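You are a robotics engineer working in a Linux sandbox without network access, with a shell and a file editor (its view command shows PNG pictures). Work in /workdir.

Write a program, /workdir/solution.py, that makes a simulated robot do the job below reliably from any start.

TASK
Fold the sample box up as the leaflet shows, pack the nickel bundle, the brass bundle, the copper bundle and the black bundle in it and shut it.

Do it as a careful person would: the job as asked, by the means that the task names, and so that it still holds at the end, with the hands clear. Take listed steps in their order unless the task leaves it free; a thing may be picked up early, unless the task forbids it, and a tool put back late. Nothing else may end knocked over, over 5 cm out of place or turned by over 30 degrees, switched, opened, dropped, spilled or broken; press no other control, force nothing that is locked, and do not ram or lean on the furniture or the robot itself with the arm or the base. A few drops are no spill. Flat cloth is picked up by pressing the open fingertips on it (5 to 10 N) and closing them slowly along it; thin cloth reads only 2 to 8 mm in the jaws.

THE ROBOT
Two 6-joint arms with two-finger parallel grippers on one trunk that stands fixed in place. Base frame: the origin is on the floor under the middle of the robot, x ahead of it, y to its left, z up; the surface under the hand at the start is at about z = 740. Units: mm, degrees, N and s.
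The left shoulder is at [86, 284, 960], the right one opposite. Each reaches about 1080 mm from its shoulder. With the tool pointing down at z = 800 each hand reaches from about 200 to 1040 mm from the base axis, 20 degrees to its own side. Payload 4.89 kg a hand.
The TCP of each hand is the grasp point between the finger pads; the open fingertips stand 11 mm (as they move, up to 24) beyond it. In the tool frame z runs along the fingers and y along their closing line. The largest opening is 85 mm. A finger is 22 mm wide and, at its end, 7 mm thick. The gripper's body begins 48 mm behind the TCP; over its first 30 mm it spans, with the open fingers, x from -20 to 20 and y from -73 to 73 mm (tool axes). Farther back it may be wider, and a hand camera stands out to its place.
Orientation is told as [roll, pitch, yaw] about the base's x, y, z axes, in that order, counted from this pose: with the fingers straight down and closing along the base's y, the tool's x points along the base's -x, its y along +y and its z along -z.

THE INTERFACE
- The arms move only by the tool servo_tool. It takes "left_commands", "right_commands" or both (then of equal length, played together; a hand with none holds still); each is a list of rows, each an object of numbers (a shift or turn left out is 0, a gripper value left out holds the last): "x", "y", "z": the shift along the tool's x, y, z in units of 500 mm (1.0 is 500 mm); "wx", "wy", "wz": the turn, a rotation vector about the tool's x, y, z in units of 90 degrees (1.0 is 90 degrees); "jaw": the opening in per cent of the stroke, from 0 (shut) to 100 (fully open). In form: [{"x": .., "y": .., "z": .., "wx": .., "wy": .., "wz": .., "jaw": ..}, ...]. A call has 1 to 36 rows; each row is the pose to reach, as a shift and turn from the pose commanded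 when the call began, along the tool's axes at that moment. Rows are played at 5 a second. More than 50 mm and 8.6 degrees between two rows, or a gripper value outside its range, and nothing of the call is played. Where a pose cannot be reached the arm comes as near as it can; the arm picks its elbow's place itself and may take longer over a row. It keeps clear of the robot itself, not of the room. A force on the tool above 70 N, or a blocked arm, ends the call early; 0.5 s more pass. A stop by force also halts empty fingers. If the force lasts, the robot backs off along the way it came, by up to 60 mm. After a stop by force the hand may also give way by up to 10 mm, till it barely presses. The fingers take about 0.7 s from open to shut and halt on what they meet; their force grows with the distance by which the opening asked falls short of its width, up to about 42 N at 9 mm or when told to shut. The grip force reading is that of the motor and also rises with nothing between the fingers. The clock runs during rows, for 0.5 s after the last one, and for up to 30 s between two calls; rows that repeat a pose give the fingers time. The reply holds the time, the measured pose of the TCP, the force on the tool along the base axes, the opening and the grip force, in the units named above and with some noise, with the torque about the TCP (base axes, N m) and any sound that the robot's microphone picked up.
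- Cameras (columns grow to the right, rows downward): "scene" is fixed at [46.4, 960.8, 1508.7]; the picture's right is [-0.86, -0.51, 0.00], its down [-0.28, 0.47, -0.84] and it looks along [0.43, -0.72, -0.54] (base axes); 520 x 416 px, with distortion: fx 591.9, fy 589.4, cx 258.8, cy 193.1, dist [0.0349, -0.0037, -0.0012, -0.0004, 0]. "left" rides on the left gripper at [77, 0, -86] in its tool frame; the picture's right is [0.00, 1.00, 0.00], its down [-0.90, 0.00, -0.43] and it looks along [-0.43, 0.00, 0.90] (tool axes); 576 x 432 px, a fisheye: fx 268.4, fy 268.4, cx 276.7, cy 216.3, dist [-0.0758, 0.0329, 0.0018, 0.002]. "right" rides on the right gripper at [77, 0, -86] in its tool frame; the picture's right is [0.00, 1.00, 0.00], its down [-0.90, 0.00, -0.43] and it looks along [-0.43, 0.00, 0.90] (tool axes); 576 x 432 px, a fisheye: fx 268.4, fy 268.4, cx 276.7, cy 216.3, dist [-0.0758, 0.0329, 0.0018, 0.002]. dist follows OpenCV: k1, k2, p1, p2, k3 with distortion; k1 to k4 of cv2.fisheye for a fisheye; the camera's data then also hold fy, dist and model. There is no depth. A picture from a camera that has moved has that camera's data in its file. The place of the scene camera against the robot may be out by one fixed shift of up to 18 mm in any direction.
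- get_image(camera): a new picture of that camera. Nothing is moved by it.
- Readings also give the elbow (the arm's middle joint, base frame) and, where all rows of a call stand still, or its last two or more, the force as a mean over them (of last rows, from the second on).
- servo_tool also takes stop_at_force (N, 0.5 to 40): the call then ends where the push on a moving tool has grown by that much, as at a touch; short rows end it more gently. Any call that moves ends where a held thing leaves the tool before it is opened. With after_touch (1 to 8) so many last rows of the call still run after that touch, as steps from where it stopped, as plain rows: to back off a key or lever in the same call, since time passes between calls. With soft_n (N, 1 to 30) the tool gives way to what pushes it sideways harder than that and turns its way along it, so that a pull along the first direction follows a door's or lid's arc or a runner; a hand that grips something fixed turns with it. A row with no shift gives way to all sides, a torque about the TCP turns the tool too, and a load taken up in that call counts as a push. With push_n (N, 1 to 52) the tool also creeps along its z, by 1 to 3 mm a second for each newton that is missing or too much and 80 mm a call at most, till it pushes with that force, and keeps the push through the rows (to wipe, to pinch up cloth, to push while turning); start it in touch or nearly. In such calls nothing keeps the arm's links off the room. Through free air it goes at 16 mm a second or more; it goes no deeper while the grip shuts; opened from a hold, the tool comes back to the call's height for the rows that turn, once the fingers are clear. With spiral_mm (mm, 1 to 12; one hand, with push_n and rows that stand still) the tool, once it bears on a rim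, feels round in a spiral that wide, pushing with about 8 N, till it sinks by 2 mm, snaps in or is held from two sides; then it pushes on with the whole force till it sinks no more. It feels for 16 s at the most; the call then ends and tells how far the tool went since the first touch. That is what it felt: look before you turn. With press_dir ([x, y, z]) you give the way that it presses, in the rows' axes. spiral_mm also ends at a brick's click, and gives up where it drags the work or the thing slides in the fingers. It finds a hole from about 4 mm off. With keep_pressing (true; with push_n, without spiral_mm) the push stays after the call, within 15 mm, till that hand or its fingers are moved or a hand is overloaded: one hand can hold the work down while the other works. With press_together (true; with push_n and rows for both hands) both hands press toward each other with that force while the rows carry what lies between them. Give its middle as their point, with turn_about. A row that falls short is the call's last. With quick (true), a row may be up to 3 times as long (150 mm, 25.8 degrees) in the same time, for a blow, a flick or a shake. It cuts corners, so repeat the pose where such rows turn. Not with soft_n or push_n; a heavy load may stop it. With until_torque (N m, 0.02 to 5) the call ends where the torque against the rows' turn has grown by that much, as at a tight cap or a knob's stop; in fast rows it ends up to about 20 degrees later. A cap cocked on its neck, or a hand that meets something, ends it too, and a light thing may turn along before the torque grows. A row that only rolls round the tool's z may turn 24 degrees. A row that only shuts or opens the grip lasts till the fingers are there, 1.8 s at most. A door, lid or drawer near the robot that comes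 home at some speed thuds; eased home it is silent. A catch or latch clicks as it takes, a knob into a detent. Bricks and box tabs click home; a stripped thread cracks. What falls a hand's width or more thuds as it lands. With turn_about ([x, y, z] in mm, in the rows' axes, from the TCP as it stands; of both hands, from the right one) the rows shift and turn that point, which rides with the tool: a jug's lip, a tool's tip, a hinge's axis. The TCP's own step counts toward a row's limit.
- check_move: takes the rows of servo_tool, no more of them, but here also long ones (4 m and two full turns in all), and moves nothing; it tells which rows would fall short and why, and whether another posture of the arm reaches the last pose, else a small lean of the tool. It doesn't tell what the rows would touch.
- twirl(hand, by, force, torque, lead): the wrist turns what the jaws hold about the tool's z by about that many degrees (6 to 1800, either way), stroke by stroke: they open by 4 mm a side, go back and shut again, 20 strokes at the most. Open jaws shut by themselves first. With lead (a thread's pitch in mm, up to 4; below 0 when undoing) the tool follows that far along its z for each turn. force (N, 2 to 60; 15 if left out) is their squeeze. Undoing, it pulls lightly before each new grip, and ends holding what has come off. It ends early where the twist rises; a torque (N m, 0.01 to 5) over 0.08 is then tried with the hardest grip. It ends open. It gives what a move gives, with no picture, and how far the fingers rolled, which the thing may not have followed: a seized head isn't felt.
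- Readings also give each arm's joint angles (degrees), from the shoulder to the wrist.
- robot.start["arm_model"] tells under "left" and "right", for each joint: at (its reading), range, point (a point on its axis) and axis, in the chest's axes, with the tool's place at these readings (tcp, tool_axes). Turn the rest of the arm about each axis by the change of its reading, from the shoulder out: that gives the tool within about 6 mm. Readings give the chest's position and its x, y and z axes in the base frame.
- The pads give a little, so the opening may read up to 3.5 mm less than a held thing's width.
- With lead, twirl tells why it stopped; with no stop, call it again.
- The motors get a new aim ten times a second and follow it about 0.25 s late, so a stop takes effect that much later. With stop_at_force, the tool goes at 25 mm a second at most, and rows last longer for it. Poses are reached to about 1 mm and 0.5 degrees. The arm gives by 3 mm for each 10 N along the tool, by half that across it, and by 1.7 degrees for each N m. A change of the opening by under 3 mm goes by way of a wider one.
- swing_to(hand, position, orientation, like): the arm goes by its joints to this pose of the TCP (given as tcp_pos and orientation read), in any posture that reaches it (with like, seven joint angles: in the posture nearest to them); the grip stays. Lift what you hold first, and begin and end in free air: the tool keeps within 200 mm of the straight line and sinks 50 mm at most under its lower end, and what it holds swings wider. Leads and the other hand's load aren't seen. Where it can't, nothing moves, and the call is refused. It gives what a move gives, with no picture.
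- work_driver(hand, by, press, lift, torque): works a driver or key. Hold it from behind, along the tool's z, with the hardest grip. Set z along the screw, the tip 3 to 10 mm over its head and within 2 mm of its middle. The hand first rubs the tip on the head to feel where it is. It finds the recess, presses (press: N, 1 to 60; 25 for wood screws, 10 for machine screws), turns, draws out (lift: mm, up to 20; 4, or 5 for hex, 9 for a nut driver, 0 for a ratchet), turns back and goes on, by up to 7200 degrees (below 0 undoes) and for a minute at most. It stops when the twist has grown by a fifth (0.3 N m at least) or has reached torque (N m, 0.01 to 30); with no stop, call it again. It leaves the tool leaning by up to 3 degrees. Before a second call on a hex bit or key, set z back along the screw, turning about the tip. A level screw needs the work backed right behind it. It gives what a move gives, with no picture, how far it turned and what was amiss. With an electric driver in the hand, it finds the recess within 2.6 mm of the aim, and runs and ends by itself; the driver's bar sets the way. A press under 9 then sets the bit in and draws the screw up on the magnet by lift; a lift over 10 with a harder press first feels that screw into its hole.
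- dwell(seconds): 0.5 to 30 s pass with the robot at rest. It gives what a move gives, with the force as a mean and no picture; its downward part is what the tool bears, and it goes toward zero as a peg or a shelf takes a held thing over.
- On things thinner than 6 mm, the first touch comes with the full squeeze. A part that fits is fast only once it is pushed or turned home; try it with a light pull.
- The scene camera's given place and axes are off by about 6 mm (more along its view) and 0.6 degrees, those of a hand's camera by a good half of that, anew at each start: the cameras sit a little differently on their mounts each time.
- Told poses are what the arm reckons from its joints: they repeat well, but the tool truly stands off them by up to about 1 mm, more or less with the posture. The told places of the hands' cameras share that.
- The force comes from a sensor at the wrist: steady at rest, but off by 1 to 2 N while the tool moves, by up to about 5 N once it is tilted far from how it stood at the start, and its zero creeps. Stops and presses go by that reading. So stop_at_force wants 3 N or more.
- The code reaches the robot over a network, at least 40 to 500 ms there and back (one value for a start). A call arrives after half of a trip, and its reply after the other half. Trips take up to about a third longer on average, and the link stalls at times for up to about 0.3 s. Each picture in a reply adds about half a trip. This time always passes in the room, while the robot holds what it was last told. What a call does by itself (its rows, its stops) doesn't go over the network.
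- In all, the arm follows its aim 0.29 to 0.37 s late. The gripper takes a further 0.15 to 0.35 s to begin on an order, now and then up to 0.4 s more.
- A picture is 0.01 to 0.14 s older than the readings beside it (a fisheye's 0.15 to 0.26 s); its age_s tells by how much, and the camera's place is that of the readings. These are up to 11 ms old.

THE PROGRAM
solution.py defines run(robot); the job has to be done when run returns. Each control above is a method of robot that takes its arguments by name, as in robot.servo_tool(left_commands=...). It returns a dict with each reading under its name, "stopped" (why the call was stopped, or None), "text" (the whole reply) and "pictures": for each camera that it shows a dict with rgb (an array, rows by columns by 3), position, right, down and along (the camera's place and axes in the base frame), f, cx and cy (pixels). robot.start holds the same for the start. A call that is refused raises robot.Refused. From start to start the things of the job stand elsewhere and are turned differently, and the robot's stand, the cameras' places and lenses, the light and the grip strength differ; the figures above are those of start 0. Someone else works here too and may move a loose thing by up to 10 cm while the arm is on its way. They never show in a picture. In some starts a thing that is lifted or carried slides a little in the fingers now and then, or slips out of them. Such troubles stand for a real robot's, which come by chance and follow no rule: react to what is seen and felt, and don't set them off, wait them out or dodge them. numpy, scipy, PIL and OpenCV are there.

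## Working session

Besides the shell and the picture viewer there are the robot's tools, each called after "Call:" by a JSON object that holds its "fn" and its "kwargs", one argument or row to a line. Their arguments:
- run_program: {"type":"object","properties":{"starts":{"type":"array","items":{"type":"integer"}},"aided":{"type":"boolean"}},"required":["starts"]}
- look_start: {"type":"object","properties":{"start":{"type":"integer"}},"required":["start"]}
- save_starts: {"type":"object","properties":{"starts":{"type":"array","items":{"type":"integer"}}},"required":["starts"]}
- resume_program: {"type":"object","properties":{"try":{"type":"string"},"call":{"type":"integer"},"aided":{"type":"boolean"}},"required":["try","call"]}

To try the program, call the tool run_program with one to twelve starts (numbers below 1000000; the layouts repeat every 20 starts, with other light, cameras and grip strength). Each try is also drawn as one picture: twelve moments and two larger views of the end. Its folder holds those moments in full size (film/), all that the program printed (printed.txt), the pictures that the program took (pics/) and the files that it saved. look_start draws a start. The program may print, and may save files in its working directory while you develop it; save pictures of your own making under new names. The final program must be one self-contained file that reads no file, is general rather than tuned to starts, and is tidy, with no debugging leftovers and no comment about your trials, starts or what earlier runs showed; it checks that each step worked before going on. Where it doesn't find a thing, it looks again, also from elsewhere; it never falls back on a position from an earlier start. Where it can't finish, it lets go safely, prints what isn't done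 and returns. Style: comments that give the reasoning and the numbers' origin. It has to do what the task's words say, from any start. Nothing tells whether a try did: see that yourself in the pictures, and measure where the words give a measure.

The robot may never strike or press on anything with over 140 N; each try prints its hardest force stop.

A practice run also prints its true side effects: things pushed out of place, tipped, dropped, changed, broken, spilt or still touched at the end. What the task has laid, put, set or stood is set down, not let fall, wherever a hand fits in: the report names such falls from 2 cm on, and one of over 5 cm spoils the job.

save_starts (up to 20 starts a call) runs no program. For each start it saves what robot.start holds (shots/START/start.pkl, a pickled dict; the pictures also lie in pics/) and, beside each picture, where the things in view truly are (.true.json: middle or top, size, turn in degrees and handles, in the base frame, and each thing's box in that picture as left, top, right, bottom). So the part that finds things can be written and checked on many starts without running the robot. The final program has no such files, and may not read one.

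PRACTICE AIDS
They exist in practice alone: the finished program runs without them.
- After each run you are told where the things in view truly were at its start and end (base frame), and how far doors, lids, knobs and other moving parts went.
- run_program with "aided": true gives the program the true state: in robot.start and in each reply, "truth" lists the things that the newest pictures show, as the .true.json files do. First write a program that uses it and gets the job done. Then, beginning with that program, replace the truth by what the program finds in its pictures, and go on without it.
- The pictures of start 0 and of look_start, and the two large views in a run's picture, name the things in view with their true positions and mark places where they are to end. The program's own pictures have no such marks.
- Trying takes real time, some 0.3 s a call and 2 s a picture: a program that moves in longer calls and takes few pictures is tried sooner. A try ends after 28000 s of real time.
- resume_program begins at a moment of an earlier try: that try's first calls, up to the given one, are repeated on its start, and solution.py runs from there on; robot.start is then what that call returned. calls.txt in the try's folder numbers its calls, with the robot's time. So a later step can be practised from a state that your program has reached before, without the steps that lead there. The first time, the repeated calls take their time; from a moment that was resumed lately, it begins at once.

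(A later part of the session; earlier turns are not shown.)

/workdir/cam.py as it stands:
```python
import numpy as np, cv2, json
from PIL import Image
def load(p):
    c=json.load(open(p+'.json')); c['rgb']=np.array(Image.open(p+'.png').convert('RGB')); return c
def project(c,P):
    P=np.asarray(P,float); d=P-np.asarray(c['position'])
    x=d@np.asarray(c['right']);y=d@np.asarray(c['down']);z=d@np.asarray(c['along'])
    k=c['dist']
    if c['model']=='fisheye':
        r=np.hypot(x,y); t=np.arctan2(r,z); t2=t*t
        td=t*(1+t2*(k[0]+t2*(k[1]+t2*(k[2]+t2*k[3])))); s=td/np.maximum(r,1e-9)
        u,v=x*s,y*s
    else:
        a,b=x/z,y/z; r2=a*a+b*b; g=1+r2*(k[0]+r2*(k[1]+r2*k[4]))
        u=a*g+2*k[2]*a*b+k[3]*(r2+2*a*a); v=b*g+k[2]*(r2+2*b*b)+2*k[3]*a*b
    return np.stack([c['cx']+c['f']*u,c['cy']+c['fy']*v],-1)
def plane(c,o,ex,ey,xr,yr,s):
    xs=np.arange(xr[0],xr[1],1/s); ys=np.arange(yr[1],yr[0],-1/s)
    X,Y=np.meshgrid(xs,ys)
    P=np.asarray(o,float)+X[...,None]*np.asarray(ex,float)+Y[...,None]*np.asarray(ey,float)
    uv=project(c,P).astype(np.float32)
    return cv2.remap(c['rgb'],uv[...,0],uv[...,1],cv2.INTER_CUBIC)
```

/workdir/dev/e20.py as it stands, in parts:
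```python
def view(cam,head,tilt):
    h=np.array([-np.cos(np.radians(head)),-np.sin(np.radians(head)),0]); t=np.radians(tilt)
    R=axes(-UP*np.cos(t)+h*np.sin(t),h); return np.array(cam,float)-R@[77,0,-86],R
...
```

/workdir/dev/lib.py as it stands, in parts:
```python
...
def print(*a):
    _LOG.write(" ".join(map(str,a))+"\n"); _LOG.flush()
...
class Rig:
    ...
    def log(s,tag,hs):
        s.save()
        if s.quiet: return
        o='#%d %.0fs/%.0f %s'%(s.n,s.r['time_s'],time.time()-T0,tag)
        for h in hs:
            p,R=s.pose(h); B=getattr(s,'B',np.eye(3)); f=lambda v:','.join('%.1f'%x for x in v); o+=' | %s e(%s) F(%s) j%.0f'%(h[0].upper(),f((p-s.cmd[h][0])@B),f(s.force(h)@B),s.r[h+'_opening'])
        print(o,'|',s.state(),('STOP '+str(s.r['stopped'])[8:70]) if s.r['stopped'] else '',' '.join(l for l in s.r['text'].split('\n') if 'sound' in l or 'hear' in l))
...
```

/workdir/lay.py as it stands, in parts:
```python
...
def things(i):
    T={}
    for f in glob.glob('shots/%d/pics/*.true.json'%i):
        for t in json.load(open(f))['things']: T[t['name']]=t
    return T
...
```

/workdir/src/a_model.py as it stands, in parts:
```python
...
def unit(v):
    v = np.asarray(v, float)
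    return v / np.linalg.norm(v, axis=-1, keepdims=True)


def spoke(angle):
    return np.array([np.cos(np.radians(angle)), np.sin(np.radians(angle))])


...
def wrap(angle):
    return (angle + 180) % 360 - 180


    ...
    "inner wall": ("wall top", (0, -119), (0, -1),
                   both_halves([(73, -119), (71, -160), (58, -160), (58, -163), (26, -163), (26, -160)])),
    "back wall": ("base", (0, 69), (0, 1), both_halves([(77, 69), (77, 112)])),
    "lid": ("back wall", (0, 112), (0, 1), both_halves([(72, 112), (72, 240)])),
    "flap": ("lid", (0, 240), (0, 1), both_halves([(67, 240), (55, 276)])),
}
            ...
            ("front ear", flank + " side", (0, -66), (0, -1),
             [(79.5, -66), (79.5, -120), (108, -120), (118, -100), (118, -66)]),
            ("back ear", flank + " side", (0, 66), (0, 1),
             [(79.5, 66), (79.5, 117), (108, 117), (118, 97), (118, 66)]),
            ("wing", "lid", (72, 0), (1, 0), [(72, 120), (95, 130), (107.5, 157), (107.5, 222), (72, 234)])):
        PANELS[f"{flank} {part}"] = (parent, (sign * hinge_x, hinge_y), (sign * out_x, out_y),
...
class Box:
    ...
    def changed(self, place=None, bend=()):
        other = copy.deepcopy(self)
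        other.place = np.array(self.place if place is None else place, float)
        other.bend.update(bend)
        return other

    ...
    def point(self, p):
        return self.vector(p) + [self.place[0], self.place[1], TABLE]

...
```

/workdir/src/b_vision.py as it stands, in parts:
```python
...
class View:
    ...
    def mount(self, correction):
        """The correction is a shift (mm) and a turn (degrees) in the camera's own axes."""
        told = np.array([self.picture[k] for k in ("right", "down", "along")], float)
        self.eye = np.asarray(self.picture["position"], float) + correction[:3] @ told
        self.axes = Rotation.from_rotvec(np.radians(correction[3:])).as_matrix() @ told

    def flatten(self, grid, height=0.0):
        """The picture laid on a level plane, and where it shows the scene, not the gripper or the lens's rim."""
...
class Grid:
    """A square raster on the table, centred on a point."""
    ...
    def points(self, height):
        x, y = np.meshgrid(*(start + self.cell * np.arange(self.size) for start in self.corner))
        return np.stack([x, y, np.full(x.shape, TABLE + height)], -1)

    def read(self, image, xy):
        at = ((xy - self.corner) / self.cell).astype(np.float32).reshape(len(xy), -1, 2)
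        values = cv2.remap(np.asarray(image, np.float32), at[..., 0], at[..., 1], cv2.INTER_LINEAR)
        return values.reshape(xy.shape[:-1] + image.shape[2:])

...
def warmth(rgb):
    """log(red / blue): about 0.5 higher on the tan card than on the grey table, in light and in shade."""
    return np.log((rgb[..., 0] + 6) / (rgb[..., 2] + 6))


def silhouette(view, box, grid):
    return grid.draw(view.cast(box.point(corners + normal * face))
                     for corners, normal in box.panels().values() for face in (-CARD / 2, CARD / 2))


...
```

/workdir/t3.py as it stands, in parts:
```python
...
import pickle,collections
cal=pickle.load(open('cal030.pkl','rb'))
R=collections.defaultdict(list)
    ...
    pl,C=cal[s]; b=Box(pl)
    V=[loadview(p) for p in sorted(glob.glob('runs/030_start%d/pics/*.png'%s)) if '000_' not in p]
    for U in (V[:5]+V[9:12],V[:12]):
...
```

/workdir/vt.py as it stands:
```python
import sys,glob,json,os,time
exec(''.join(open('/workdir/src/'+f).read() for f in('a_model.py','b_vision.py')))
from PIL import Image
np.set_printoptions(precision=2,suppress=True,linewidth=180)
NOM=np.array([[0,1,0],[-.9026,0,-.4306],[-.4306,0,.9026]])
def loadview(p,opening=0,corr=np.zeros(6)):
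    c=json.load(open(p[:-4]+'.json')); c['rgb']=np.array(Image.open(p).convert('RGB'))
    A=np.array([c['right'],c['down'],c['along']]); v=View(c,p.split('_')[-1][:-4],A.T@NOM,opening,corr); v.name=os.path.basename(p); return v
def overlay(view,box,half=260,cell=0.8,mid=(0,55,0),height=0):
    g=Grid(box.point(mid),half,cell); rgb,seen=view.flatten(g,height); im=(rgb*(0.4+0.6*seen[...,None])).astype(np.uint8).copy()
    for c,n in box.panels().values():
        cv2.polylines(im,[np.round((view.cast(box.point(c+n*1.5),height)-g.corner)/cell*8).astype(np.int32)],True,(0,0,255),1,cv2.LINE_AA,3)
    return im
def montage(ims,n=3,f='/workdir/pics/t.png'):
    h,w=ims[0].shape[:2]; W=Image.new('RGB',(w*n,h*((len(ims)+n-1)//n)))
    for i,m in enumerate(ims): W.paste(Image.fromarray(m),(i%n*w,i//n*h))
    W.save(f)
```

```bash
cd /workdir/src; python - <<'E'
s=open('a_model.py').read()
s=s.replace("(79.5, -120), (108, -120), (118, -100)","(79.5, -121), (107.5, -121), (118, -100)").replace("(95, 130), (107.5, 157)","(93.5, 129.5), (107.5, 160)").replace("[(67, 240), (55, 276)]","[(67.5, 240), (55.5, 276)]").replace("[(73, -119), (71, -160)","[(73.5, -119), (71, -160)")
open('a_model.py','w').write(s)
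E
cat >> b_vision.py <<'E'
def measure_bend(view, box, name, angles):
    """The bend of one crease at which the model's silhouette covers most card and least table."""
    grid = Grid(box.point((0, 55, 0)), 330, 1.5)
    rgb, seen = view.flatten(grid)
    warm = warmth(rgb)
    card = np.median(warm[seen & (silhouette(view, box, grid) > 0)])
    vote = np.clip((warm - card + 0.25) / 0.12, -1, 1) * seen
    scores = np.array([np.sum(vote * silhouette(view, box.changed(bend={name: a}), grid)) for a in angles])
    # Where the panel hides in front of other card, a run of angles scores alike: take its middle.
    return float(np.median(np.asarray(angles)[scores >= scores.max() - 8]))


BUNDLES = ("nickel", "brass", "copper", "black")
BUNDLE = np.array([86.0, 17.0, 18.0])  # length, width, height; a white band 34 mm long goes round the middle


def find_bundles(view, middle, half):
    """The bundles on the table near a point, as {name: (x, y, heading)}.

    A bundle is a bar that differs from the table, with a white middle and plain table beside it.
    On the plane at half its height its picture is centred on it from wherever it is seen.
    """
    grid = Grid(middle, half + 60, 1.5)
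    rgb, seen = view.flatten(grid, BUNDLE[2] / 2)
    tone = np.log(rgb + 12)
    plain = seen & (np.ptp(tone, axis=-1) < 0.3)
    if plain.sum() < 500:
        return {}
    # The table's tone is the commonest among the darker greys.
    grey = tone[plain].mean(1)
    tone -= np.median(tone[plain][abs(grey - np.percentile(grey, 30)) < 0.15], axis=0)
    differs = np.where(seen, np.clip(abs(tone).max(-1) / 0.6, 0, 1), 0.3).astype(np.float32)
    white = np.where(seen, np.clip((tone.min(-1) - 0.2) / 0.5, 0, 1), 0).astype(np.float32)
    tinted = np.clip(np.ptp(tone, axis=-1) / 0.3, 0, 1).astype(np.float32)
    white *= 1 - tinted ** 2
    patch, headings, scores = Grid((0, 0), 60, grid.cell).points(0)[..., :2], np.arange(0, 180, 5), []
    for heading in headings:
        along, across = abs(patch @ spoke(heading)), abs(patch @ spoke(heading + 90))

        def mean(image, near, far, inner, outer):
            zone = (along >= near) & (along < far) & (across >= inner) & (across < outer)
            return cv2.filter2D(image, -1, (zone / zone.sum()).astype(np.float32))

        bar = mean(differs, 0, 42, 0, 8) - 0.6 * mean(differs, 0, 45, 17, 24) - 0.3 * mean(differs, 47, 55, 0, 9)
        band = mean(white, 0, 16, 0, 8) - 0.7 * mean(white, 0, 30, 17, 24) - 0.3 * mean(white, 20, 42, 0, 8)
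        scores.append(np.sqrt(np.maximum(bar, 0) * np.maximum(band, 0)))
    scores = np.array(scores)
    best, places, costs = scores.max(0), [], []
    best[np.linalg.norm(grid.points(0)[..., :2] - middle[:2], axis=-1) > half] = 0
    while best.max() > 0.33 and len(places) < 8:
        row, column = np.unravel_index(best.argmax(), best.shape)
        spot, heading = grid.corner + grid.cell * np.array([column, row]), headings[scores[:, row, column].argmax()]
        ends = np.array([spot + a * spoke(heading) + b * spoke(heading + 90)
                         for a in (-36, -30, -24, 24, 30, 36) for b in (-4, 0, 4)])
        red, green, blue = np.median(grid.read(tone, ends), axis=0)
        # The metals by their ends' tone against the table: (red - green, green - blue, brightness).
        looks = np.array([red - green, green - blue, np.clip(green, -0.7, 0.2)])
        misfit = (looks - [[0, 0.05, 0.2], [0.25, 1.1, 0], [0.75, 0.6, -0.1], [0, 0, -0.7]]) * [2, 1, 1]
        places.append((*spot, heading))
        costs.append(np.linalg.norm(misfit, axis=1) - 2 * best.max())
        cv2.circle(best, (int(column), int(row)), int(24 / grid.cell), 0, -1)
    if not places:
        return {}
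    costs = np.minimum(costs, 0)
    return {BUNDLES[b]: np.array(places[p]) for p, b in zip(*linear_sum_assignment(costs)) if costs[p, b] < 0}


E
cd /workdir; cat > t4.py <<'E'
from vt import *
import pickle
from lay import things
cal=pickle.load(open('cal030.pkl','rb'))
def rep(v,i,mid,half):
    T=things(i); t=time.time(); F=find_bundles(v,np.array(mid),half); o=''
    for n in BUNDLES:
        c=np.array(T[n+' bundle']['centre'][:2]); h=T[n+' bundle']['yaw']+90
        vis=v.flatten(Grid(c,30,10),9)[1].all() and np.linalg.norm(c-mid)<half
        if n in F: d=F[n][:2]-c; o+=' %s %5.1f %5.1f %3d |'%(n[:2],d@spoke(h),d@spoke(h+90),wrap(2*(F[n][2]-h))/2)
        else: o+=' %s %-15s |'%(n[:2],'MISSED' if vis else '-')
    print(i,v.name,o,'%.1fs'%(time.time()-t))
for s in(13,0,17):
    pl,C=cal[s]
    V=[loadview(p) for p in sorted(glob.glob('runs/030_start%d/pics/*.png'%s)) if '000_' not in p]
    for v in V: v.mount(C[v.hand])
    for v in V[:2]: rep(v,s,(520,0),380)
    for v,n in zip(V[5:9],BUNDLES): rep(v,s,things(s)[n+' bundle']['centre'][:2],130)
for i in range(20):
    for h in('left','right'):
        v=loadview('shots/%d/pics/000_%s.png'%(i,h),85); rep(v,i,(560,0),350)
E
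python t4.py
```

```text
13 002_left.png  ni -221.5 459.4 -62 | br   2.7  -3.9   1 | co   3.3   0.6   4 | bl  -4.7   4.1  -5 | 2.5s
13 003_right.png  ni -202.7  71.2  73 | br  -3.9  -2.7  -9 | co  -2.1   3.7   4 | bl 448.3 -60.8 -25 | 2.5s
13 015_left.png  ni -104.1  77.6  -7 | br -               | co -               | bl 475.3  83.1 -60 | 0.5s
13 017_left.png  ni -169.1 299.1 -57 | br  -1.9   1.0  -4 | co   1.9   1.0  -1 | bl -               | 0.5s
13 020_left.png  ni -               | br  -7.0   2.7   1 | co  -0.6   3.3   4 | bl  11.1   0.3   5 | 0.5s
13 022_left.png  ni  61.3 577.1  13 | br -               | co -               | bl   1.9  -0.9   0 | 0.5s
0 002_left.png  ni -297.9  -1.0 -13 | br  -3.4  -2.2 -12 | co  -7.8   3.4  -3 | bl  -6.0   3.2   0 | 2.5s
0 003_right.png  ni   3.9  -7.6   2 | br   7.3  -6.1   3 | co -               | bl   1.4   0.0  -5 | 2.5s
0 015_left.png  ni -103.9 -69.9  12 | br -               | co -               | bl 222.0 134.4  65 | 0.6s
0 017_left.png  ni 197.1 126.9  72 | br   0.1  -1.5  -2 | co -               | bl -               | 0.6s
0 019_left.png  ni -289.6  -7.5 -13 | br -376.9 -146.4   8 | co  -0.1  -1.5  -3 | bl   2.8   1.4   0 | 0.6s
0 022_left.png  ni -               | br -               | co -               | bl   2.1   0.0  -5 | 0.5s
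17 002_left.png  ni  -1.1   0.2  -1 | br  -1.7   0.7   2 | co   2.2   5.7  -1 | bl  -5.4   2.6   4 | 2.5s
17 003_right.png  ni  -2.6  -6.3  -6 | br   8.1  -1.9   2 | co   2.6   7.8   4 | bl   0.7  -2.0  -1 | 2.5s
17 014_left.png  ni -107.6  59.7  -6 | br -145.9 155.0  87 | co -               | bl   0.3  -4.0   4 | 0.5s
17 016_left.png  ni -               | br   0.6  -2.9   2 | co -               | bl -               | 0.6s
17 019_left.png  ni -114.2  71.5  49 | br -               | co   1.2   0.8  -1 | bl -49.0 -291.0 -36 | 0.5s
17 021_left.png  ni  -6.9  -1.2  -1 | br -               | co -               | bl   0.7   1.3  -1 | 0.5s
0 000_left.png  ni  -6.7   0.0   2 | br  -4.9  -1.8  -2 | co -11.0  -0.4  -3 | bl   5.3   4.6  15 | 2.4s
0 000_right.png  ni   6.9  -7.8   2 | br   8.6  -2.6  -2 | co -               | bl   5.3  -1.8   0 | 2.4s
1 000_left.png  ni -103.3 394.1  88 | br  -3.5  -0.5  -7 | co  -1.6  -1.9  -2 | bl   2.0   2.5   2 | 2.4s
1 000_right.png  ni -96.6 411.0  83 | br  -2.3   6.1   3 | co   3.6   2.4   3 | bl  -2.9  -3.2   2 | 2.4s
2 000_left.png  ni   0.6   1.4  -5 | br   2.9   1.6   0 | co   2.6   3.1  -5 | bl  -4.5   0.1   2 | 2.4s
2 000_right.png  ni 460.6  64.9 -20 | br -               | co  -3.4  -2.3  -5 | bl   2.2  -0.1  -3 | 2.4s
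3 000_left.png  ni 353.4 -133.4 -45 | br  -0.3   6.9   8 | co -               | bl 347.8 136.2  62 | 2.4s
3 000_right.png  ni 275.8 -48.6 -35 | br   1.7   1.1   3 | co MISSED          | bl  -4.1   2.1  -3 | 2.4s
4 000_left.png  ni  -6.3   1.7  -4 | br -10.8  -7.4  -5 | co -               | bl  24.1   2.7  -2 | 2.4s
4 000_right.png  ni -12.1  -3.9  -4 | br   6.1   2.4 -10 | co   0.5   1.3  -5 | bl   0.0   0.5  -2 | 2.4s
5 000_left.png  ni  -0.4  -4.6   8 | br  -4.8   6.4   3 | co  12.5   1.1  -2 | bl  10.1  -6.3   6 | 2.4s
5 000_right.png  ni -36.7 -144.1 -47 | br   6.7  -5.8   3 | co  -5.7  -5.8  -2 | bl  -5.4  -2.7   1 | 2.5s
6 000_left.png  ni  -2.7   0.9   7 | br  -0.2   7.6   0 | co  -0.6   4.6  -5 | bl  10.0  -9.5  -1 | 2.5s
6 000_right.png  ni -270.2 330.9 -68 | br  -0.3  -1.5   0 | co   0.5  -0.0   0 | bl   1.3  -4.6  -1 | 2.5s
7 000_left.png  ni 238.1  63.4  24 | br   3.0  -8.4   6 | co   6.4  -8.7   3 | bl  11.4  -3.4  -2 | 2.5s
7 000_right.png  ni -13.5   0.2  -1 | br  -3.6   4.2   1 | co   2.4  -0.9   3 | bl  -2.0   0.1   3 | 2.5s
8 000_left.png  ni  -3.2   1.6  -2 | br  -3.6   0.5   1 | co  -2.5   1.9  -1 | bl   5.3  -0.6   0 | 2.4s
8 000_right.png  ni -205.2 312.9 -72 | br   6.4   1.0   1 | co  -2.1   4.0  -1 | bl  -2.6  -2.4   0 | 2.4s
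9 000_left.png  ni   3.0   5.9   5 | br   0.8  -6.5 -13 | co   8.3   4.1   0 | bl   6.5   9.7   1 | 2.4s
9 000_right.png  ni   3.4   1.7   0 | br   0.1  -0.5   2 | co   0.2   1.0   5 | bl  -0.2   1.1  -4 | 2.4s
10 000_left.png  ni -52.7  71.1  11 | br   5.9   8.2   3 | co  -0.5  -6.0   1 | bl   9.4   5.3  -2 | 2.5s
10 000_right.png  ni -               | br   7.9   5.5  -2 | co   0.2  -4.7   1 | bl   4.0   2.3  -2 | 2.4s
11 000_left.png  ni   4.1   3.8   1 | br  -1.1  -0.1   3 | co  -2.5  -1.0  -2 | bl   4.7   0.5   5 | 2.4s
11 000_right.png  ni  -8.9   0.1   1 | br  -1.7  -1.5  -2 | co  -0.4  -1.0  -2 | bl   2.6  -2.1   0 | 2.5s
12 000_left.png  ni   6.3  -1.7   1 | br   8.9  -4.9   4 | co -               | bl  -6.1   8.8   4 | 2.7s
12 000_right.png  ni 234.4 138.1 -34 | br   1.1  -0.9  -1 | co  -2.7  -1.0   0 | bl   1.7   2.4  -1 | 2.7s
13 000_left.png  ni -               | br -               | co  -0.3   4.3  -1 | bl   6.0   5.4   0 | 2.7s
13 000_right.png  ni -127.1  39.4  73 | br  -4.6  -0.3   1 | co  -2.6   1.8   4 | bl 483.6  83.4 -80 | 2.6s
14 000_left.png  ni -11.6 180.1  31 | br  12.4  -3.0  -4 | co -               | bl  -0.6   7.4 -11 | 2.8s
14 000_right.png  ni  14.5  -1.3  11 | br  -1.4  -3.3   1 | co  -2.8  -3.8  -4 | bl   1.7  -1.4  -1 | 2.8s
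15 000_left.png  ni   0.3   3.1   3 | br   3.8  -5.3   3 | co  -3.5   2.6  -2 | bl  -5.8   6.8   2 | 2.9s
15 000_right.png  ni  16.2  -5.5   3 | br  -5.1  -7.3   3 | co   6.5  -3.7   3 | bl   1.5  -2.8   2 | 2.9s
16 000_left.png  ni  -2.4  -7.9   4 | br   0.9   1.3   2 | co  -1.3  -7.5  -2 | bl   1.2   0.8   0 | 2.8s
16 000_right.png  ni  -0.1  -4.0  -1 | br  -1.4  -1.1   2 | co   1.7  -0.6  -2 | bl  -2.1  -0.1   0 | 2.9s
17 000_left.png  ni   9.9   5.6  -1 | br  -3.8  -1.3   2 | co  -3.4  -4.7  -1 | bl  -4.8  -7.7  -1 | 3.0s
17 000_right.png  ni -13.7  -5.0  -1 | br -117.5 -36.2  62 | co MISSED          | bl   1.2  -8.9  -1 | 2.9s
18 000_left.png  ni  -1.5  -4.7   3 | br   0.5   8.4  -1 | co  -3.7   1.6   2 | bl   2.1  -1.3  -8 | 2.9s
18 000_right.png  ni -               | br MISSED          | co MISSED          | bl MISSED          | 3.0s
19 000_left.png  ni 142.1 212.6  40 | br   9.5   2.9  -2 | co -               | bl  -3.3  -9.5  -2 | 2.9s
19 000_right.png  ni -153.8 -18.1  15 | br -118.7  86.5 -72 | co   7.4  -2.0   1 | bl 260.6 -289.2  73 | 2.9s
```

```bash
cd /workdir; cat > t5.py <<'E'
from vt import *
from lay import things
ims=[]
for n in ('nickel','black','brass'):
  for i in range(20):
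    t=things(i)[n+' bundle']; c=np.array(t['centre'][:2]); h=t['yaw']+90
    vs=[loadview('shots/%d/pics/000_%s.png'%(i,k),85) for k in('left','right')]
    v=min(vs,key=lambda v:np.linalg.norm(v.eye[:2]-c))
    class G:
        def points(s,z):
            a,b=np.meshgrid(np.arange(-70,70,.8),np.arange(-45,45,.8)); p=c+a[...,None]*spoke(h)+b[...,None]*spoke(h+90); return np.dstack([p,a*0+749])
    ims.append(v.flatten(G(),9)[0].astype(np.uint8))
montage(ims,10)
E
python t5.py
```

```text
(no output)
```

View /workdir/pics/t.png

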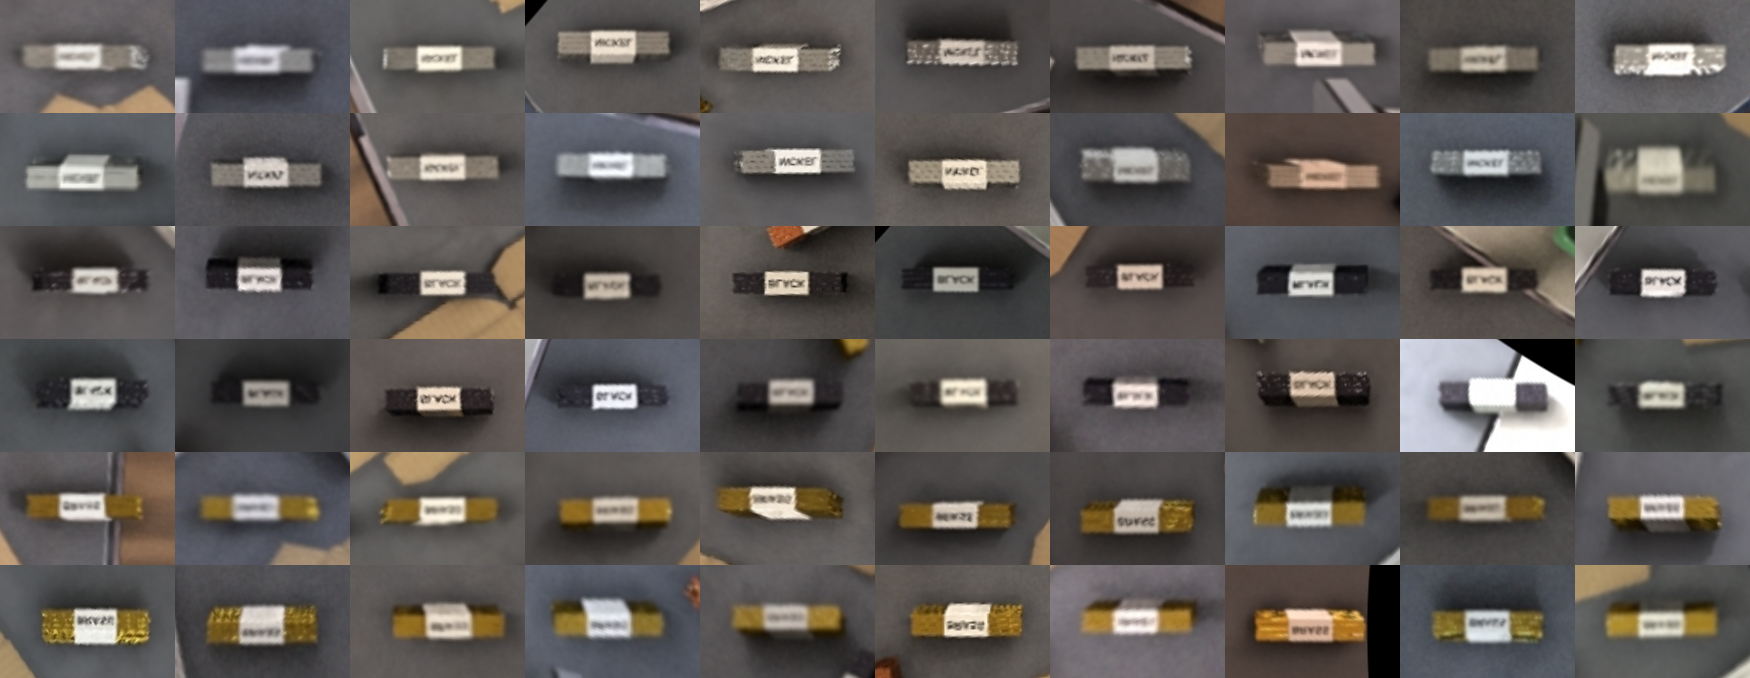

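```bash
cd /workdir/src; python - <<'E'
s=open('b_vision.py').read()
s=s[:s.index('def find_bundles')]+'''def bundle_scores(grid, tone, poses):
    """How well a bundle fits at each (x, y, heading), and its ends' tone against the table.

    The band must be whiter than both ends and than what lies beside it, and the two ends must be
    alike and differ from what lies beside them. The weakest of these decides.
    """
    thirds = np.array([(a, b) for a in (-1, -0.4, 0.4, 1) for b in (-1, 0, 1)])
    zones = np.array([[a, b] + thirds * [15 if a == 0 else 10, 7 if b == 0 else 3]
                      for a in (-30, 0, 30) for b in (-17, 0, 17)])
    along, across = spoke(poses[:, 2]).T[:, None, None], spoke(poses[:, 2] + 90).T[:, None, None]
    points = poses[:, None, None, :2] + along * zones[..., :1] + across * zones[..., 1:]
    mean = grid.read(tone, points).mean(2).reshape(-1, 3, 3, 3)  # pose, along, across, colour
    ends, white = mean[:, ::2, 1], mean.min(-1)
    over_ends = white[:, 1, 1] - white[:, ::2, 1].max(1)
    over_table = np.sort(white[:, 1, 1, None] - white[:, 1, ::2], axis=1) @ [0.8, 0.2]
    stands_out = np.sort(abs(mean[:, ::2, ::2] - ends[:, :, None]).max(-1).reshape(-1, 4), axis=1) @ [0.4, 0.4, 0.1, 0.1]
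    unlike = abs(ends[:, 0] - ends[:, 1]).max(1)
    terms = np.maximum([over_ends, over_table, stands_out], 0)
    scores = np.prod(terms / (terms + [[0.2], [0.6], [0.3]]), axis=0) * np.exp(-(unlike / 0.7) ** 2)
    return scores, ends.mean(1) - np.median(mean[:, :, ::2].reshape(-1, 6, 3), axis=1)


def find_bundles(views, middle, radius):
    """The bundles on the table near a point, as {name: (x, y, heading)}.

    On the plane at half its height a bundle's picture is centred on it from wherever it is seen,
    while the drawings on the leaning leaflet fall on different places in different views.
    """
    grid, layers, blobs = Grid(middle, radius + 60, 1.5), [], 0
    for view in views:
        rgb, seen = view.flatten(grid, BUNDLE[2] / 2)
        tone = np.log(cv2.GaussianBlur(rgb, (0, 0), 1) + 12)
        seen = cv2.erode(np.uint8(seen), np.ones((31, 31)))
        white = tone.min(-1)
        blobs = np.maximum(blobs, seen * (cv2.GaussianBlur(white, (0, 0), 5) - cv2.GaussianBlur(white, (0, 0), 14)))
        layers.append((tone, seen))
    points = grid.points(0)[..., :2]
    peaks = (blobs > 0.1) & (blobs == cv2.dilate(blobs, np.ones((13, 13))))
    nearby = np.stack(np.meshgrid(np.arange(-8, 9, 2), np.arange(-8, 9, 2), np.arange(0, 180, 5)), -1).reshape(-1, 3)
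    found = []
    for row, column in np.argwhere(peaks & (np.linalg.norm(points - middle[:2], axis=-1) < radius)):
        poses = nearby + [*points[row, column], 0]
        scores, ends = zip(*(bundle_scores(grid, tone, poses) for tone, seen in layers if seen[row, column]))
        scores = np.prod(scores, axis=0) ** (1 / len(scores))
        best = scores.argmax()
        if scores[best] > 0.05:
            poses[:, 2] = poses[best, 2] + wrap(2 * (poses[:, 2] - poses[best, 2])) / 2
            place = np.average(poses, axis=0, weights=np.maximum(scores - 0.85 * scores[best], 0))
            found.append((scores[best], place, np.mean(ends, axis=0)[best]))
    places, gains = [], []
    for score, place, (red, green, blue) in sorted(found, key=lambda f: -f[0]):
        if all(np.linalg.norm(place[:2] - other[:2]) > 20 for other in places):
            # The metals by their ends' tone against the table: red over green, green over blue, lightness.
            looks = np.array([red - green, green - blue, np.clip(green, -0.4, 0.3)])
            misfit = (looks - [[0.03, 0.08, 0.3], [0.25, 0.95, 0.1], [0.65, 0.55, 0], [0, 0, -0.4]]) * [2.5, 1.3, 1.5]
            places.append(place)
            gains.append(score * np.exp(-np.sum(misfit ** 2, axis=1)))
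    gains = np.reshape(gains, (-1, len(BUNDLES)))
    return {BUNDLES[b]: places[p] for p, b in zip(*linear_sum_assignment(-gains)) if gains[p, b] > 0.04}


'''
open('b_vision.py','w').write(s.replace("    gains = np.reshape","    DBG[:]=[(p.round(),np.round(g,2)) for p,g in zip(places,gains)]\n    gains = np.reshape") if 0 else s)
E
cd /workdir; cat > t4.py <<'E'
from vt import *
import pickle
from lay import things
src=open('src/b_vision.py').read(); src=src[src.index('def find_bundles'):].replace("    return {BUNDLES[b]: places[p]","    DBG[:]=places,gains\n    return {BUNDLES[b]: np.r_[places[p],gains[p,b]]"); DBG=[]; exec(src)
cal=pickle.load(open('cal030.pkl','rb'))
def rep(vs,i,mid,half):
    T=things(i); t=time.time(); F=find_bundles(vs,np.array(mid),half); o=''; cs=[]
    for n in BUNDLES:
        c=np.array(T[n+' bundle']['centre'][:2]); h=T[n+' bundle']['yaw']+90; cs.append(c)
        vis=any(v.flatten(Grid(c,30,10),9)[1].all() for v in vs) and np.linalg.norm(c-mid)<half
        if n in F: d=F[n][:2]-c; o+=' %s %3.0f %3.0f %3d %.2f|'%(n[:2],d@spoke(h),d@spoke(h+90),wrap(2*(F[n][2]-h))/2,F[n][3])
        else: o+=' %s %-16s|'%(n[:2],'MISSED' if vis else '-')
    fp=[g.max() for p,g in zip(*DBG) if min(np.linalg.norm(p[:2]-c) for c in cs)>20]
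    print(i,o,'fp %.2f'%max(fp+[0]),'%.1fs'%(time.time()-t))
for s in(13,0,17):
    pl,C=cal[s]
    V=[loadview(p) for p in sorted(glob.glob('runs/030_start%d/pics/*.png'%s)) if '000_' not in p]
    for v in V: v.mount(C[v.hand])
    rep(V[:2],s,(520,0),380)
    for v,n in zip(V[5:9],BUNDLES): rep([v],s,things(s)[n+' bundle']['centre'][:2],130)
for i in range(20):
    rep([loadview('shots/%d/pics/000_%s.png'%(i,h),85) for h in('left','right')],i,(560,0),350)
E
python t4.py
```

```text
13  ni  -3 -12 -25 0.15| br  -3   1  -2 0.14| co   3   3   2 0.10| bl  -2   2   8 0.17| fp 0.12 1.7s
13  ni  -3  -3  -1 0.23| br -               | co -               | bl 462 219   5 0.07| fp 0.07 0.1s
13  ni -               | br  -5   0   0 0.25| co   0   1   0 0.19| bl -               | fp 0.00 0.1s
13  ni -               | br  -9   1  -1 0.23| co  -2   3   0 0.22| bl  67 104  38 0.05| fp 0.05 0.1s
13  ni 100 511  81 0.10| br -               | co -               | bl   4  -0   0 0.28| fp 0.10 0.1s
0  ni   3  -8   0 0.17| br   9  -6  -2 0.10| co -10   2   2 0.10| bl  -5   2  -4 0.20| fp 0.14 1.6s
0  ni  -0  -3   0 0.19| br -               | co -               | bl -               | fp 0.00 0.1s
0  ni 202 134 -27 0.05| br   1  -1   1 0.24| co -               | bl -               | fp 0.05 0.1s
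0  ni -304 -10  24 0.17| br -               | co   1  -1   0 0.21| bl   1  -0   0 0.28| fp 0.17 0.1s
0  ni -203 235   9 0.07| br -               | co -               | bl   4  -0  -8 0.26| fp 0.07 0.1s
17  ni 188 145  36 0.14| br   3  -1   4 0.12| co   2   6   0 0.06| bl -340 -222 -16 0.12| fp 0.14 1.8s
17  ni  -2   1   1 0.25| br -               | co -               | bl  -1  -2  26 0.13| fp 0.00 0.1s
17  ni -               | br  -2  -4   0 0.24| co -               | bl -               | fp 0.00 0.1s
17  ni -               | br -               | co   4   1   1 0.20| bl -49 -291 -79 0.18| fp 0.00 0.1s
17  ni  -5  -2   0 0.22| br -               | co -               | bl  -2  -0  -2 0.15| fp 0.00 0.1s
0  ni -300  -3   3 0.14| br -381 -94   8 0.10| co MISSED          | bl   7  -2  -4 0.21| fp 0.14 0.9s
1  ni  17  93 -45 0.24| br -187 160  40 0.06| co MISSED          | bl   4   0   4 0.13| fp 0.12 1.1s
2  ni   1   1   0 0.21| br   4   1  -1 0.21| co   0  -0  -6 0.07| bl -139 117   2 0.16| fp 0.18 1.5s
3  ni 329 -90 -80 0.08| br   2   2  -1 0.14| co   0  -6   0 0.18| bl  -3   3  -4 0.23| fp 0.10 1.1s
4  ni  -8   1  12 0.11| br -13   0 -12 0.05| co   1   1  -2 0.16| bl 220 -134 -47 0.07| fp 0.08 1.6s
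5  ni   0  -3   0 0.25| br  -7  -1   9 0.06| co MISSED          | bl   6  -1   9 0.08| fp 0.14 1.2s
6  ni -288 355 -37 0.15| br   1   3   0 0.17| co   1   4   0 0.10| bl   5  -4 -13 0.13| fp 0.15 1.2s
7  ni -10  -0   0 0.15| br  -3  -0  -4 0.09| co   3  -4  -6 0.07| bl   0  -3  -9 0.09| fp 0.09 0.9s
8  ni -215 316 -49 0.15| br   2   1   9 0.06| co  -2   3   0 0.09| bl   7  -3  -5 0.15| fp 0.15 1.4s
9  ni -165 -440  80 0.13| br  -4  -2   0 0.15| co   3   2   3 0.10| bl  -1   3  16 0.18| fp 0.13 1.0s
10  ni  -2   4   3 0.23| br   8   5   0 0.20| co  -0  -7   1 0.15| bl   5  -0   0 0.21| fp 0.15 0.9s
11  ni   4   1 -11 0.12| br  -1   1  -1 0.18| co  -2  -1   0 0.10| bl   5   1  -3 0.17| fp 0.09 1.3s
12  ni   4  -2   0 0.20| br  -1  -3  -2 0.13| co  -2  -0  -1 0.10| bl  -1   3 -10 0.16| fp 0.09 0.9s
13  ni  -2  -9  22 0.17| br  -6  -0  -1 0.17| co  -3   3   0 0.15| bl   3   1  -1 0.24| fp 0.09 1.2s
14  ni 246  48  76 0.20| br  10  -4  -3 0.06| co  -4  -4  -1 0.17| bl -193  51 -15 0.15| fp 0.15 1.2s
15  ni -395 -204  35 0.14| br   0  -5  -3 0.12| co   4  -0  -9 0.06| bl   0   0 -24 0.09| fp 0.14 1.2s
16  ni  -2  -4   1 0.18| br   0   0   3 0.17| co  -1  -4  -4 0.04| bl  -2  -2   0 0.30| fp 0.11 1.3s
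17  ni   1  -2 -11 0.09| br  -1   3   0 0.26| co MISSED          | bl  -2  -7   2 0.20| fp 0.07 1.3s
18  ni  -2  -6   0 0.24| br MISSED          | co  -1   1   2 0.07| bl   3  -3   5 0.18| fp 0.06 1.3s
19  ni  -5  -2   0 0.18| br  10   3  -1 0.15| co   8  -1  -2 0.08| bl 249 -336 -59 0.13| fp 0.13 1.2s
```

```bash
cd /workdir/src; python - <<'E'
s=open('b_vision.py').read()
s=s[:s.index('def bundle_scores')]+'''def bundle_zones(grid, tone, poses):
    """Mean tones of 5 x 3 zones laid on each (x, y, heading): the band, the ends and the table round them."""
    spread = np.array([(a, b) for a in (-1, -0.4, 0.4, 1) for b in (-1, 0, 1)])
    zones = np.array([[a, b] + spread * [length, 6.5 if b == 0 else 4]
                      for a, length in ((-52, 4), (-30, 10), (0, 14), (30, 10), (52, 4)) for b in (-17, 0, 17)])
    along, across = spoke(poses[:, 2]).T[:, None, None], spoke(poses[:, 2] + 90).T[:, None, None]
    points = poses[:, None, None, :2] + along * zones[..., :1] + across * zones[..., 1:]
    return grid.read(tone, points).mean(2).reshape(-1, 5, 3, 3)


def bundle_contrast(zones):
    """Is greatest at the pose where the zones' borders lie on the bundle's."""
    white, ends = zones.min(-1), zones[:, 1:4:2, 1]
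    band = 2 * white[:, 2, 1] - white[:, 2, ::2].mean(1) - white[:, 1:4:2, 1].mean(1)
    flanks = abs(zones[:, 1:4:2, ::2] - ends[:, :, None]).max(-1).reshape(-1, 4)
    return 0.4 * band + np.sort(flanks, axis=1)[:, :3].mean(1) + 0.3 * abs(zones[:, ::4, 1] - ends).max(-1).mean(1)


def bundle_likeness(zones):
    """How much one pose's zones look like each of the four bundles, from 0 to 1."""
    around = np.vstack([zones[:, 0], zones[:, 2], zones[::4, 1]])
    table = np.median(around, axis=0)
    band, ends = zones[2, 1] - table, zones[1:4:2, 1] - table
    cluttered = np.sort(abs(around - table).max(1))[:9].mean()  # a neighbour may cover three of the twelve
    evidence = np.clip([(band.min() - 0.3) / 0.3, (band.min() - ends.min(1).max()) / 0.2,
                        (0.3 - cluttered) / 0.18, (1 - abs(ends[0] - ends[1]).max()) / 0.6], 0, 1)
    # The metals by their ends' tone against the table: red over green, green over blue, lightness.
    red, green, blue = ends.mean(0)
    looks = np.array([red - green, green - blue, np.clip(green, -0.35, 0.3)])
    misfit = (looks - [[0.03, 0.08, 0.3], [0.22, 0.9, 0.15], [0.55, 0.5, 0], [0, 0, -0.35]]) * [2.5, 1.3, 1.5]
    return evidence.prod() * np.exp(-np.sum(misfit ** 2, axis=1))


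def find_bundles(views, middle, radius):
    """The bundles on the table near a point, as {name: (x, y, heading)}.

    On the plane at half its height a bundle's picture is centred on it from wherever it is seen.
    """
    grid, found = Grid(middle, radius + 70, 1.5), []
    points = grid.points(0)[..., :2]
    nearby = np.stack(np.meshgrid(np.arange(-8, 9, 2), np.arange(-8, 9, 2), np.arange(0, 180, 5)), -1).reshape(-1, 3)
    for view in views:
        rgb, seen = view.flatten(grid, BUNDLE[2] / 2)
        tone = np.log(cv2.GaussianBlur(rgb, (0, 0), 1) + 12)
        white = tone.min(-1)
        blobs = cv2.GaussianBlur(white, (0, 0), 5) - cv2.GaussianBlur(white, (0, 0), 14)
        peaks = (blobs > 0.1) & (blobs == cv2.dilate(blobs, np.ones((13, 13))))
        peaks &= cv2.erode(np.uint8(seen), np.ones((31, 31))) > 0
        for spot in points[peaks & (np.linalg.norm(points - middle[:2], axis=-1) < radius)]:
            poses = nearby + [*spot, 0]
            zones = bundle_zones(grid, tone, poses)
            contrast = bundle_contrast(zones)
            best = contrast.argmax()
            poses[:, 2] = poses[best, 2] + wrap(2 * (poses[:, 2] - poses[best, 2])) / 2
            place = np.average(poses, axis=0, weights=np.maximum(contrast - contrast[best] + 0.06, 0))
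            steepness = unit(view.eye - [*spot, TABLE])[2]  # the view from most nearly above counts most
            found.append((place, bundle_likeness(zones[best]) * steepness))
    places, gains = [], []
    for place, gain in sorted(found, key=lambda f: -f[1].max()):
        if all(np.linalg.norm(place[:2] - other[:2]) > 20 for other in places):
            places.append(place)
            gains.append(gain)
    gains = np.reshape(gains, (-1, len(BUNDLES)))
    return {BUNDLES[b]: places[p] for p, b in zip(*linear_sum_assignment(-gains)) if gains[p, b] > 0.15}


'''
open('b_vision.py','w').write(s)
E
cd /workdir; python t4.py
```

```text
13  ni  -3 -11  -2 0.55| br  -4   1  -2 0.63| co  -1   4  -1 0.67| bl   0   2   0 0.93| fp 0.24 1.3s
13  ni  -3  -3  -1 0.98| br -               | co -               | bl -               | fp 0.00 0.1s
13  ni -               | br  -3   1   0 0.91| co  -0   1  -1 0.77| bl -               | fp 0.00 0.1s
13  ni -               | br  -6   2   1 0.78| co  -2   3  -1 0.89| bl -               | fp 0.00 0.1s
13  ni -               | br -               | co -               | bl   3  -1   0 0.97| fp 0.00 0.1s
0  ni   2  -7   0 0.74| br   7  -6 -35 0.33| co  -4   3   6 0.40| bl  -6   3   0 0.78| fp 0.39 1.2s
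0  ni  -0  -3   0 0.96| br -               | co -               | bl -               | fp 0.00 0.0s
0  ni -               | br   1  -1   2 0.60| co -               | bl -               | fp 0.00 0.1s
0  ni -               | br -               | co   1  -2   1 0.82| bl   2  -0   0 0.97| fp 0.00 0.1s
0  ni -               | br -               | co -               | bl   3  -1  -1 0.96| fp 0.00 0.1s
17  ni  -3  -2   1 0.91| br  -1   1   2 0.82| co   2  -1   2 0.67| bl  -4  -2  -3 0.74| fp 0.35 1.4s
17  ni  -1   1   1 0.97| br -               | co -               | bl   1  -1   0 0.88| fp 0.00 0.1s
17  ni -               | br   1  -3   2 0.90| co -               | bl -               | fp 0.00 0.1s
17  ni -               | br -               | co   3   0   2 0.86| bl -               | fp 0.00 0.1s
17  ni  -3  -2   1 0.60| br -               | co -               | bl  -2   0   0 0.95| fp 0.00 0.1s
0  ni  -4   0   0 0.77| br  -3  -2   0 0.67| co -10   0   2 0.30| bl   7  -2  -1 0.88| fp 0.00 0.7s
1  ni -106 423 -59 0.40| br MISSED          | co   3   6  -2 0.44| bl  -3  -4   7 0.84| fp 0.40 0.9s
2  ni   1   1   0 0.98| br   2   1  -1 0.78| co  -4   2   4 0.19| bl   4   0  -2 0.81| fp 0.89 1.2s
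3  ni  -0 -10   0 0.92| br   1   2  -3 0.56| co   1  -7  -1 0.79| bl  -5   2   1 0.99| fp 0.88 0.9s
4  ni -10 -79 -61 0.88| br -13  -6   0 0.67| co   0   1   0 0.77| bl  -0   1   0 0.86| fp 0.88 1.2s
5  ni  -0  -3   1 0.98| br  -6   5   0 0.79| co  -5  -6   0 0.62| bl  -6  -2   3 0.91| fp 0.09 1.0s
6  ni -287 355 -38 0.32| br  -1   7  -2 0.80| co  -1  10  -3 0.70| bl   1  -5   2 0.98| fp 0.32 0.7s
7  ni  -8   0   0 0.65| br   2  -7   0 0.58| co   2  -1   0 0.86| bl  -1  -3  -1 0.90| fp 0.00 0.6s
8  ni  -4   2  -1 0.95| br  -3  -1   0 0.76| co  -3   4   0 0.75| bl  -3  -3   0 0.98| fp 0.28 0.8s
9  ni   5   2   0 0.92| br -               | co  -0  -1   1 0.81| bl   0   0   1 0.96| fp 0.32 0.6s
10  ni  -2   5   1 0.72| br   5   4   1 0.81| co   0  -5   0 0.82| bl   5  -2  -1 0.93| fp 0.27 0.6s
11  ni   3   4   0 0.96| br   0   2   0 0.78| co  -0  -1   0 0.75| bl   1  -2   5 0.97| fp 0.13 0.9s
12  ni   4  -1  -1 0.99| br   1  -2  -1 0.46| co  -6  -2   5 0.33| bl   1   3   4 0.93| fp 0.26 0.5s
13  ni MISSED          | br  -4   0   1 0.55| co  -2   2  -1 0.68| bl   2   0  -2 0.96| fp 0.11 0.7s
14  ni   7  -7   0 0.87| br  13   2   3 0.33| co  -2  -3   0 0.77| bl   2  -2  -1 0.90| fp 0.76 0.9s
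15  ni   1   2   0 0.96| br   2  -0  -1 0.83| co  -1   3   4 0.61| bl   0  -2   0 0.96| fp 0.11 0.7s
16  ni  -2  -4   2 0.88| br  -1  -3   0 0.62| co   2   1   2 0.76| bl  -1  -3   0 0.93| fp 0.85 1.0s
17  ni -187  55 -30 0.80| br  -1   3   2 0.78| co  -4  -5  -1 0.80| bl   1  -6   3 0.73| fp 0.80 1.0s
18  ni  -1  -6   0 0.98| br  -1   3   0 0.81| co  -1   1   0 0.52| bl MISSED          | fp 0.11 0.8s
19  ni  -2  -2   0 0.56| br -293 152 -29 0.29| co MISSED          | bl  -1  -0  -3 0.91| fp 0.22 0.7s
```

```bash
cd /workdir; cat > t6.py <<'E'
from vt import *
import pickle
from lay import things
src=open('src/b_vision.py').read(); src=src[src.index('def find_bundles'):].replace("    return {BUNDLES[b]: places[p]","    DBG[:]=places,gains\n    return {BUNDLES[b]: np.r_[places[p],gains[p,b]]"); DBG=[]; exec(src)
def patch(v,c,h,txt):
    class G:
        def points(s,z):
            a,b=np.meshgrid(np.arange(-80,80,.9),np.arange(-55,55,.9)); p=c+a[...,None]*spoke(h)+b[...,None]*spoke(h+90); return np.dstack([p,a*0+749])
    r,s=v.flatten(G(),9); im=(r*(0.6+0.4*s[...,None])).astype(np.uint8).copy(); cv2.putText(im,txt,(2,14),0,0.45,(255,255,0)); return im
ims=[]
S=[(i,loadview('shots/%d/pics/000_%s.png'%(i,h),85)) for i in range(20) for h in('left','right')]+[(i,loadview(p)) for i in(13,0,17) for p in sorted(glob.glob('runs/030_start%d/pics/00[23]*.png'%i))]
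for i,v in S:
    T=things(i); find_bundles([v],np.array([560,0]),350); cs=[np.array(T[n+' bundle']['centre'][:2]) for n in BUNDLES]
    for p,g in zip(*DBG):
        if g.max()>0.3 and min(np.linalg.norm(p[:2]-c) for c in cs)>20: ims.append(patch(v,p[:2],p[2],'FP %d %.2f'%(i,g.max())))
    for k,c in enumerate(cs):
        if unit(v.eye-[*c,740])[2]>0.8 and v.flatten(Grid(c,20,10),9)[1].all():
            g=max([g[k] for p,g in zip(*DBG) if np.linalg.norm(p[:2]-c)<20]+[0])
            if g<0.4: ims.append(patch(v,c,T[BUNDLES[k]+' bundle']['yaw']+90,'low %d %.2f'%(i,g)))
montage(ims,8)
E
python t6.py
```

```text
(no output)
```

View /workdir/pics/t.png

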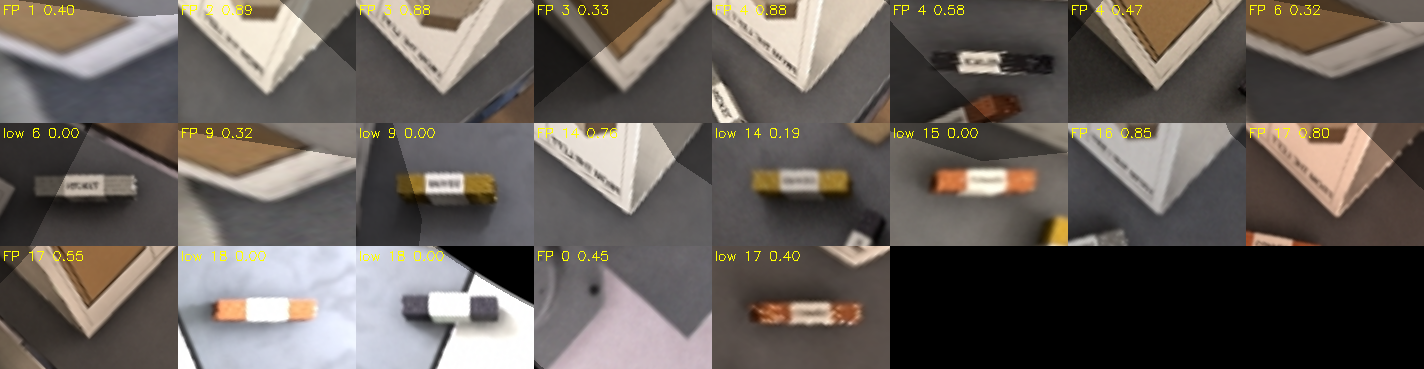

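```bash
cd /workdir/src; python - <<'E'
s=open('b_vision.py').read()
s=s.replace('''    evidence = np.clip([(band.min() - 0.3) / 0.3, (band.min() - ends.min(1).max()) / 0.2,
''','''    # A corner of the leaflet is as white beside the "band" as in it; only dark ends make up for that.
    apart = band.min() - (zones[2, ::2] - table).min(1).max() + 2 * max(0, -ends.max())
    evidence = np.clip([(band.min() - 0.08) / 0.2, (band.min() - ends.min(1).max()) / 0.2, (apart - 0.05) / 0.25,
''').replace("blobs > 0.1","blobs > 0.04").replace("np.ones((31, 31))","np.ones((15, 15))")
open('b_vision.py','w').write(s)
E
cd /workdir; python t6.py; python t4.py | grep -E "MISS|fp 0.[2-9]|[0-9]{3} "
```

```text
17  ni  -3  -2   1 0.91| br  -1   1   2 0.82| co   2  -1   2 0.67| bl  -4  -2  -3 0.74| fp 0.35 2.2s
1  ni -106 423 -59 0.40| br  -4  -1   0 0.71| co   3   6  -2 0.59| bl  -3  -4   7 0.89| fp 0.40 2.0s
3  ni  -0 -10   0 0.92| br   1   2  -3 0.56| co   1  -7  -1 0.79| bl  -5   2   1 0.99| fp 0.33 1.7s
4  ni  -8   2   1 0.87| br -13  -6   0 0.67| co   0   1   0 0.77| bl  -0   1   0 0.86| fp 0.58 1.8s
6  ni  -4   1   0 0.91| br  -1   7  -2 0.80| co  -1  10  -3 0.70| bl   1  -5   2 0.98| fp 0.32 1.5s
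7  ni  -8   0   0 0.65| br  -3   1  -1 0.60| co   2  -1   0 0.86| bl  -1  -3  -1 0.90| fp 0.45 1.4s
8  ni  -4   2  -1 0.95| br  -3  -1   0 0.76| co  -3   4   0 0.75| bl  -3  -3   0 0.98| fp 0.28 1.6s
9  ni   5   2   0 0.92| br  -0   2   1 0.78| co  -0  -1   1 0.81| bl   0   0   1 0.96| fp 0.32 1.4s
10  ni  -2   5   1 0.72| br   5   4   1 0.81| co   0  -5   0 0.82| bl   5  -2  -1 0.93| fp 0.27 1.4s
12  ni   4  -1  -1 0.99| br   1  -2  -1 0.46| co  -6  -2   5 0.40| bl   1   3   4 0.93| fp 0.23 1.2s
13  ni MISSED          | br  -4   0   1 0.55| co  -2   2  -1 0.68| bl   2   0  -2 0.96| fp 0.03 1.5s
14  ni   7  -7   0 0.87| br   1  -2   5 0.30| co  -2  -3   0 0.77| bl   2  -2  -1 0.90| fp 0.46 1.7s
17  ni   9   4   1 0.73| br  -1   3   2 0.78| co  -4  -5  -1 0.80| bl   1  -6   3 0.73| fp 0.55 1.6s
18  ni  -1  -6   0 0.98| br  -1   3   0 0.81| co  -1   1   0 0.52| bl -15 124 -31 0.42| fp 0.42 1.5s
```

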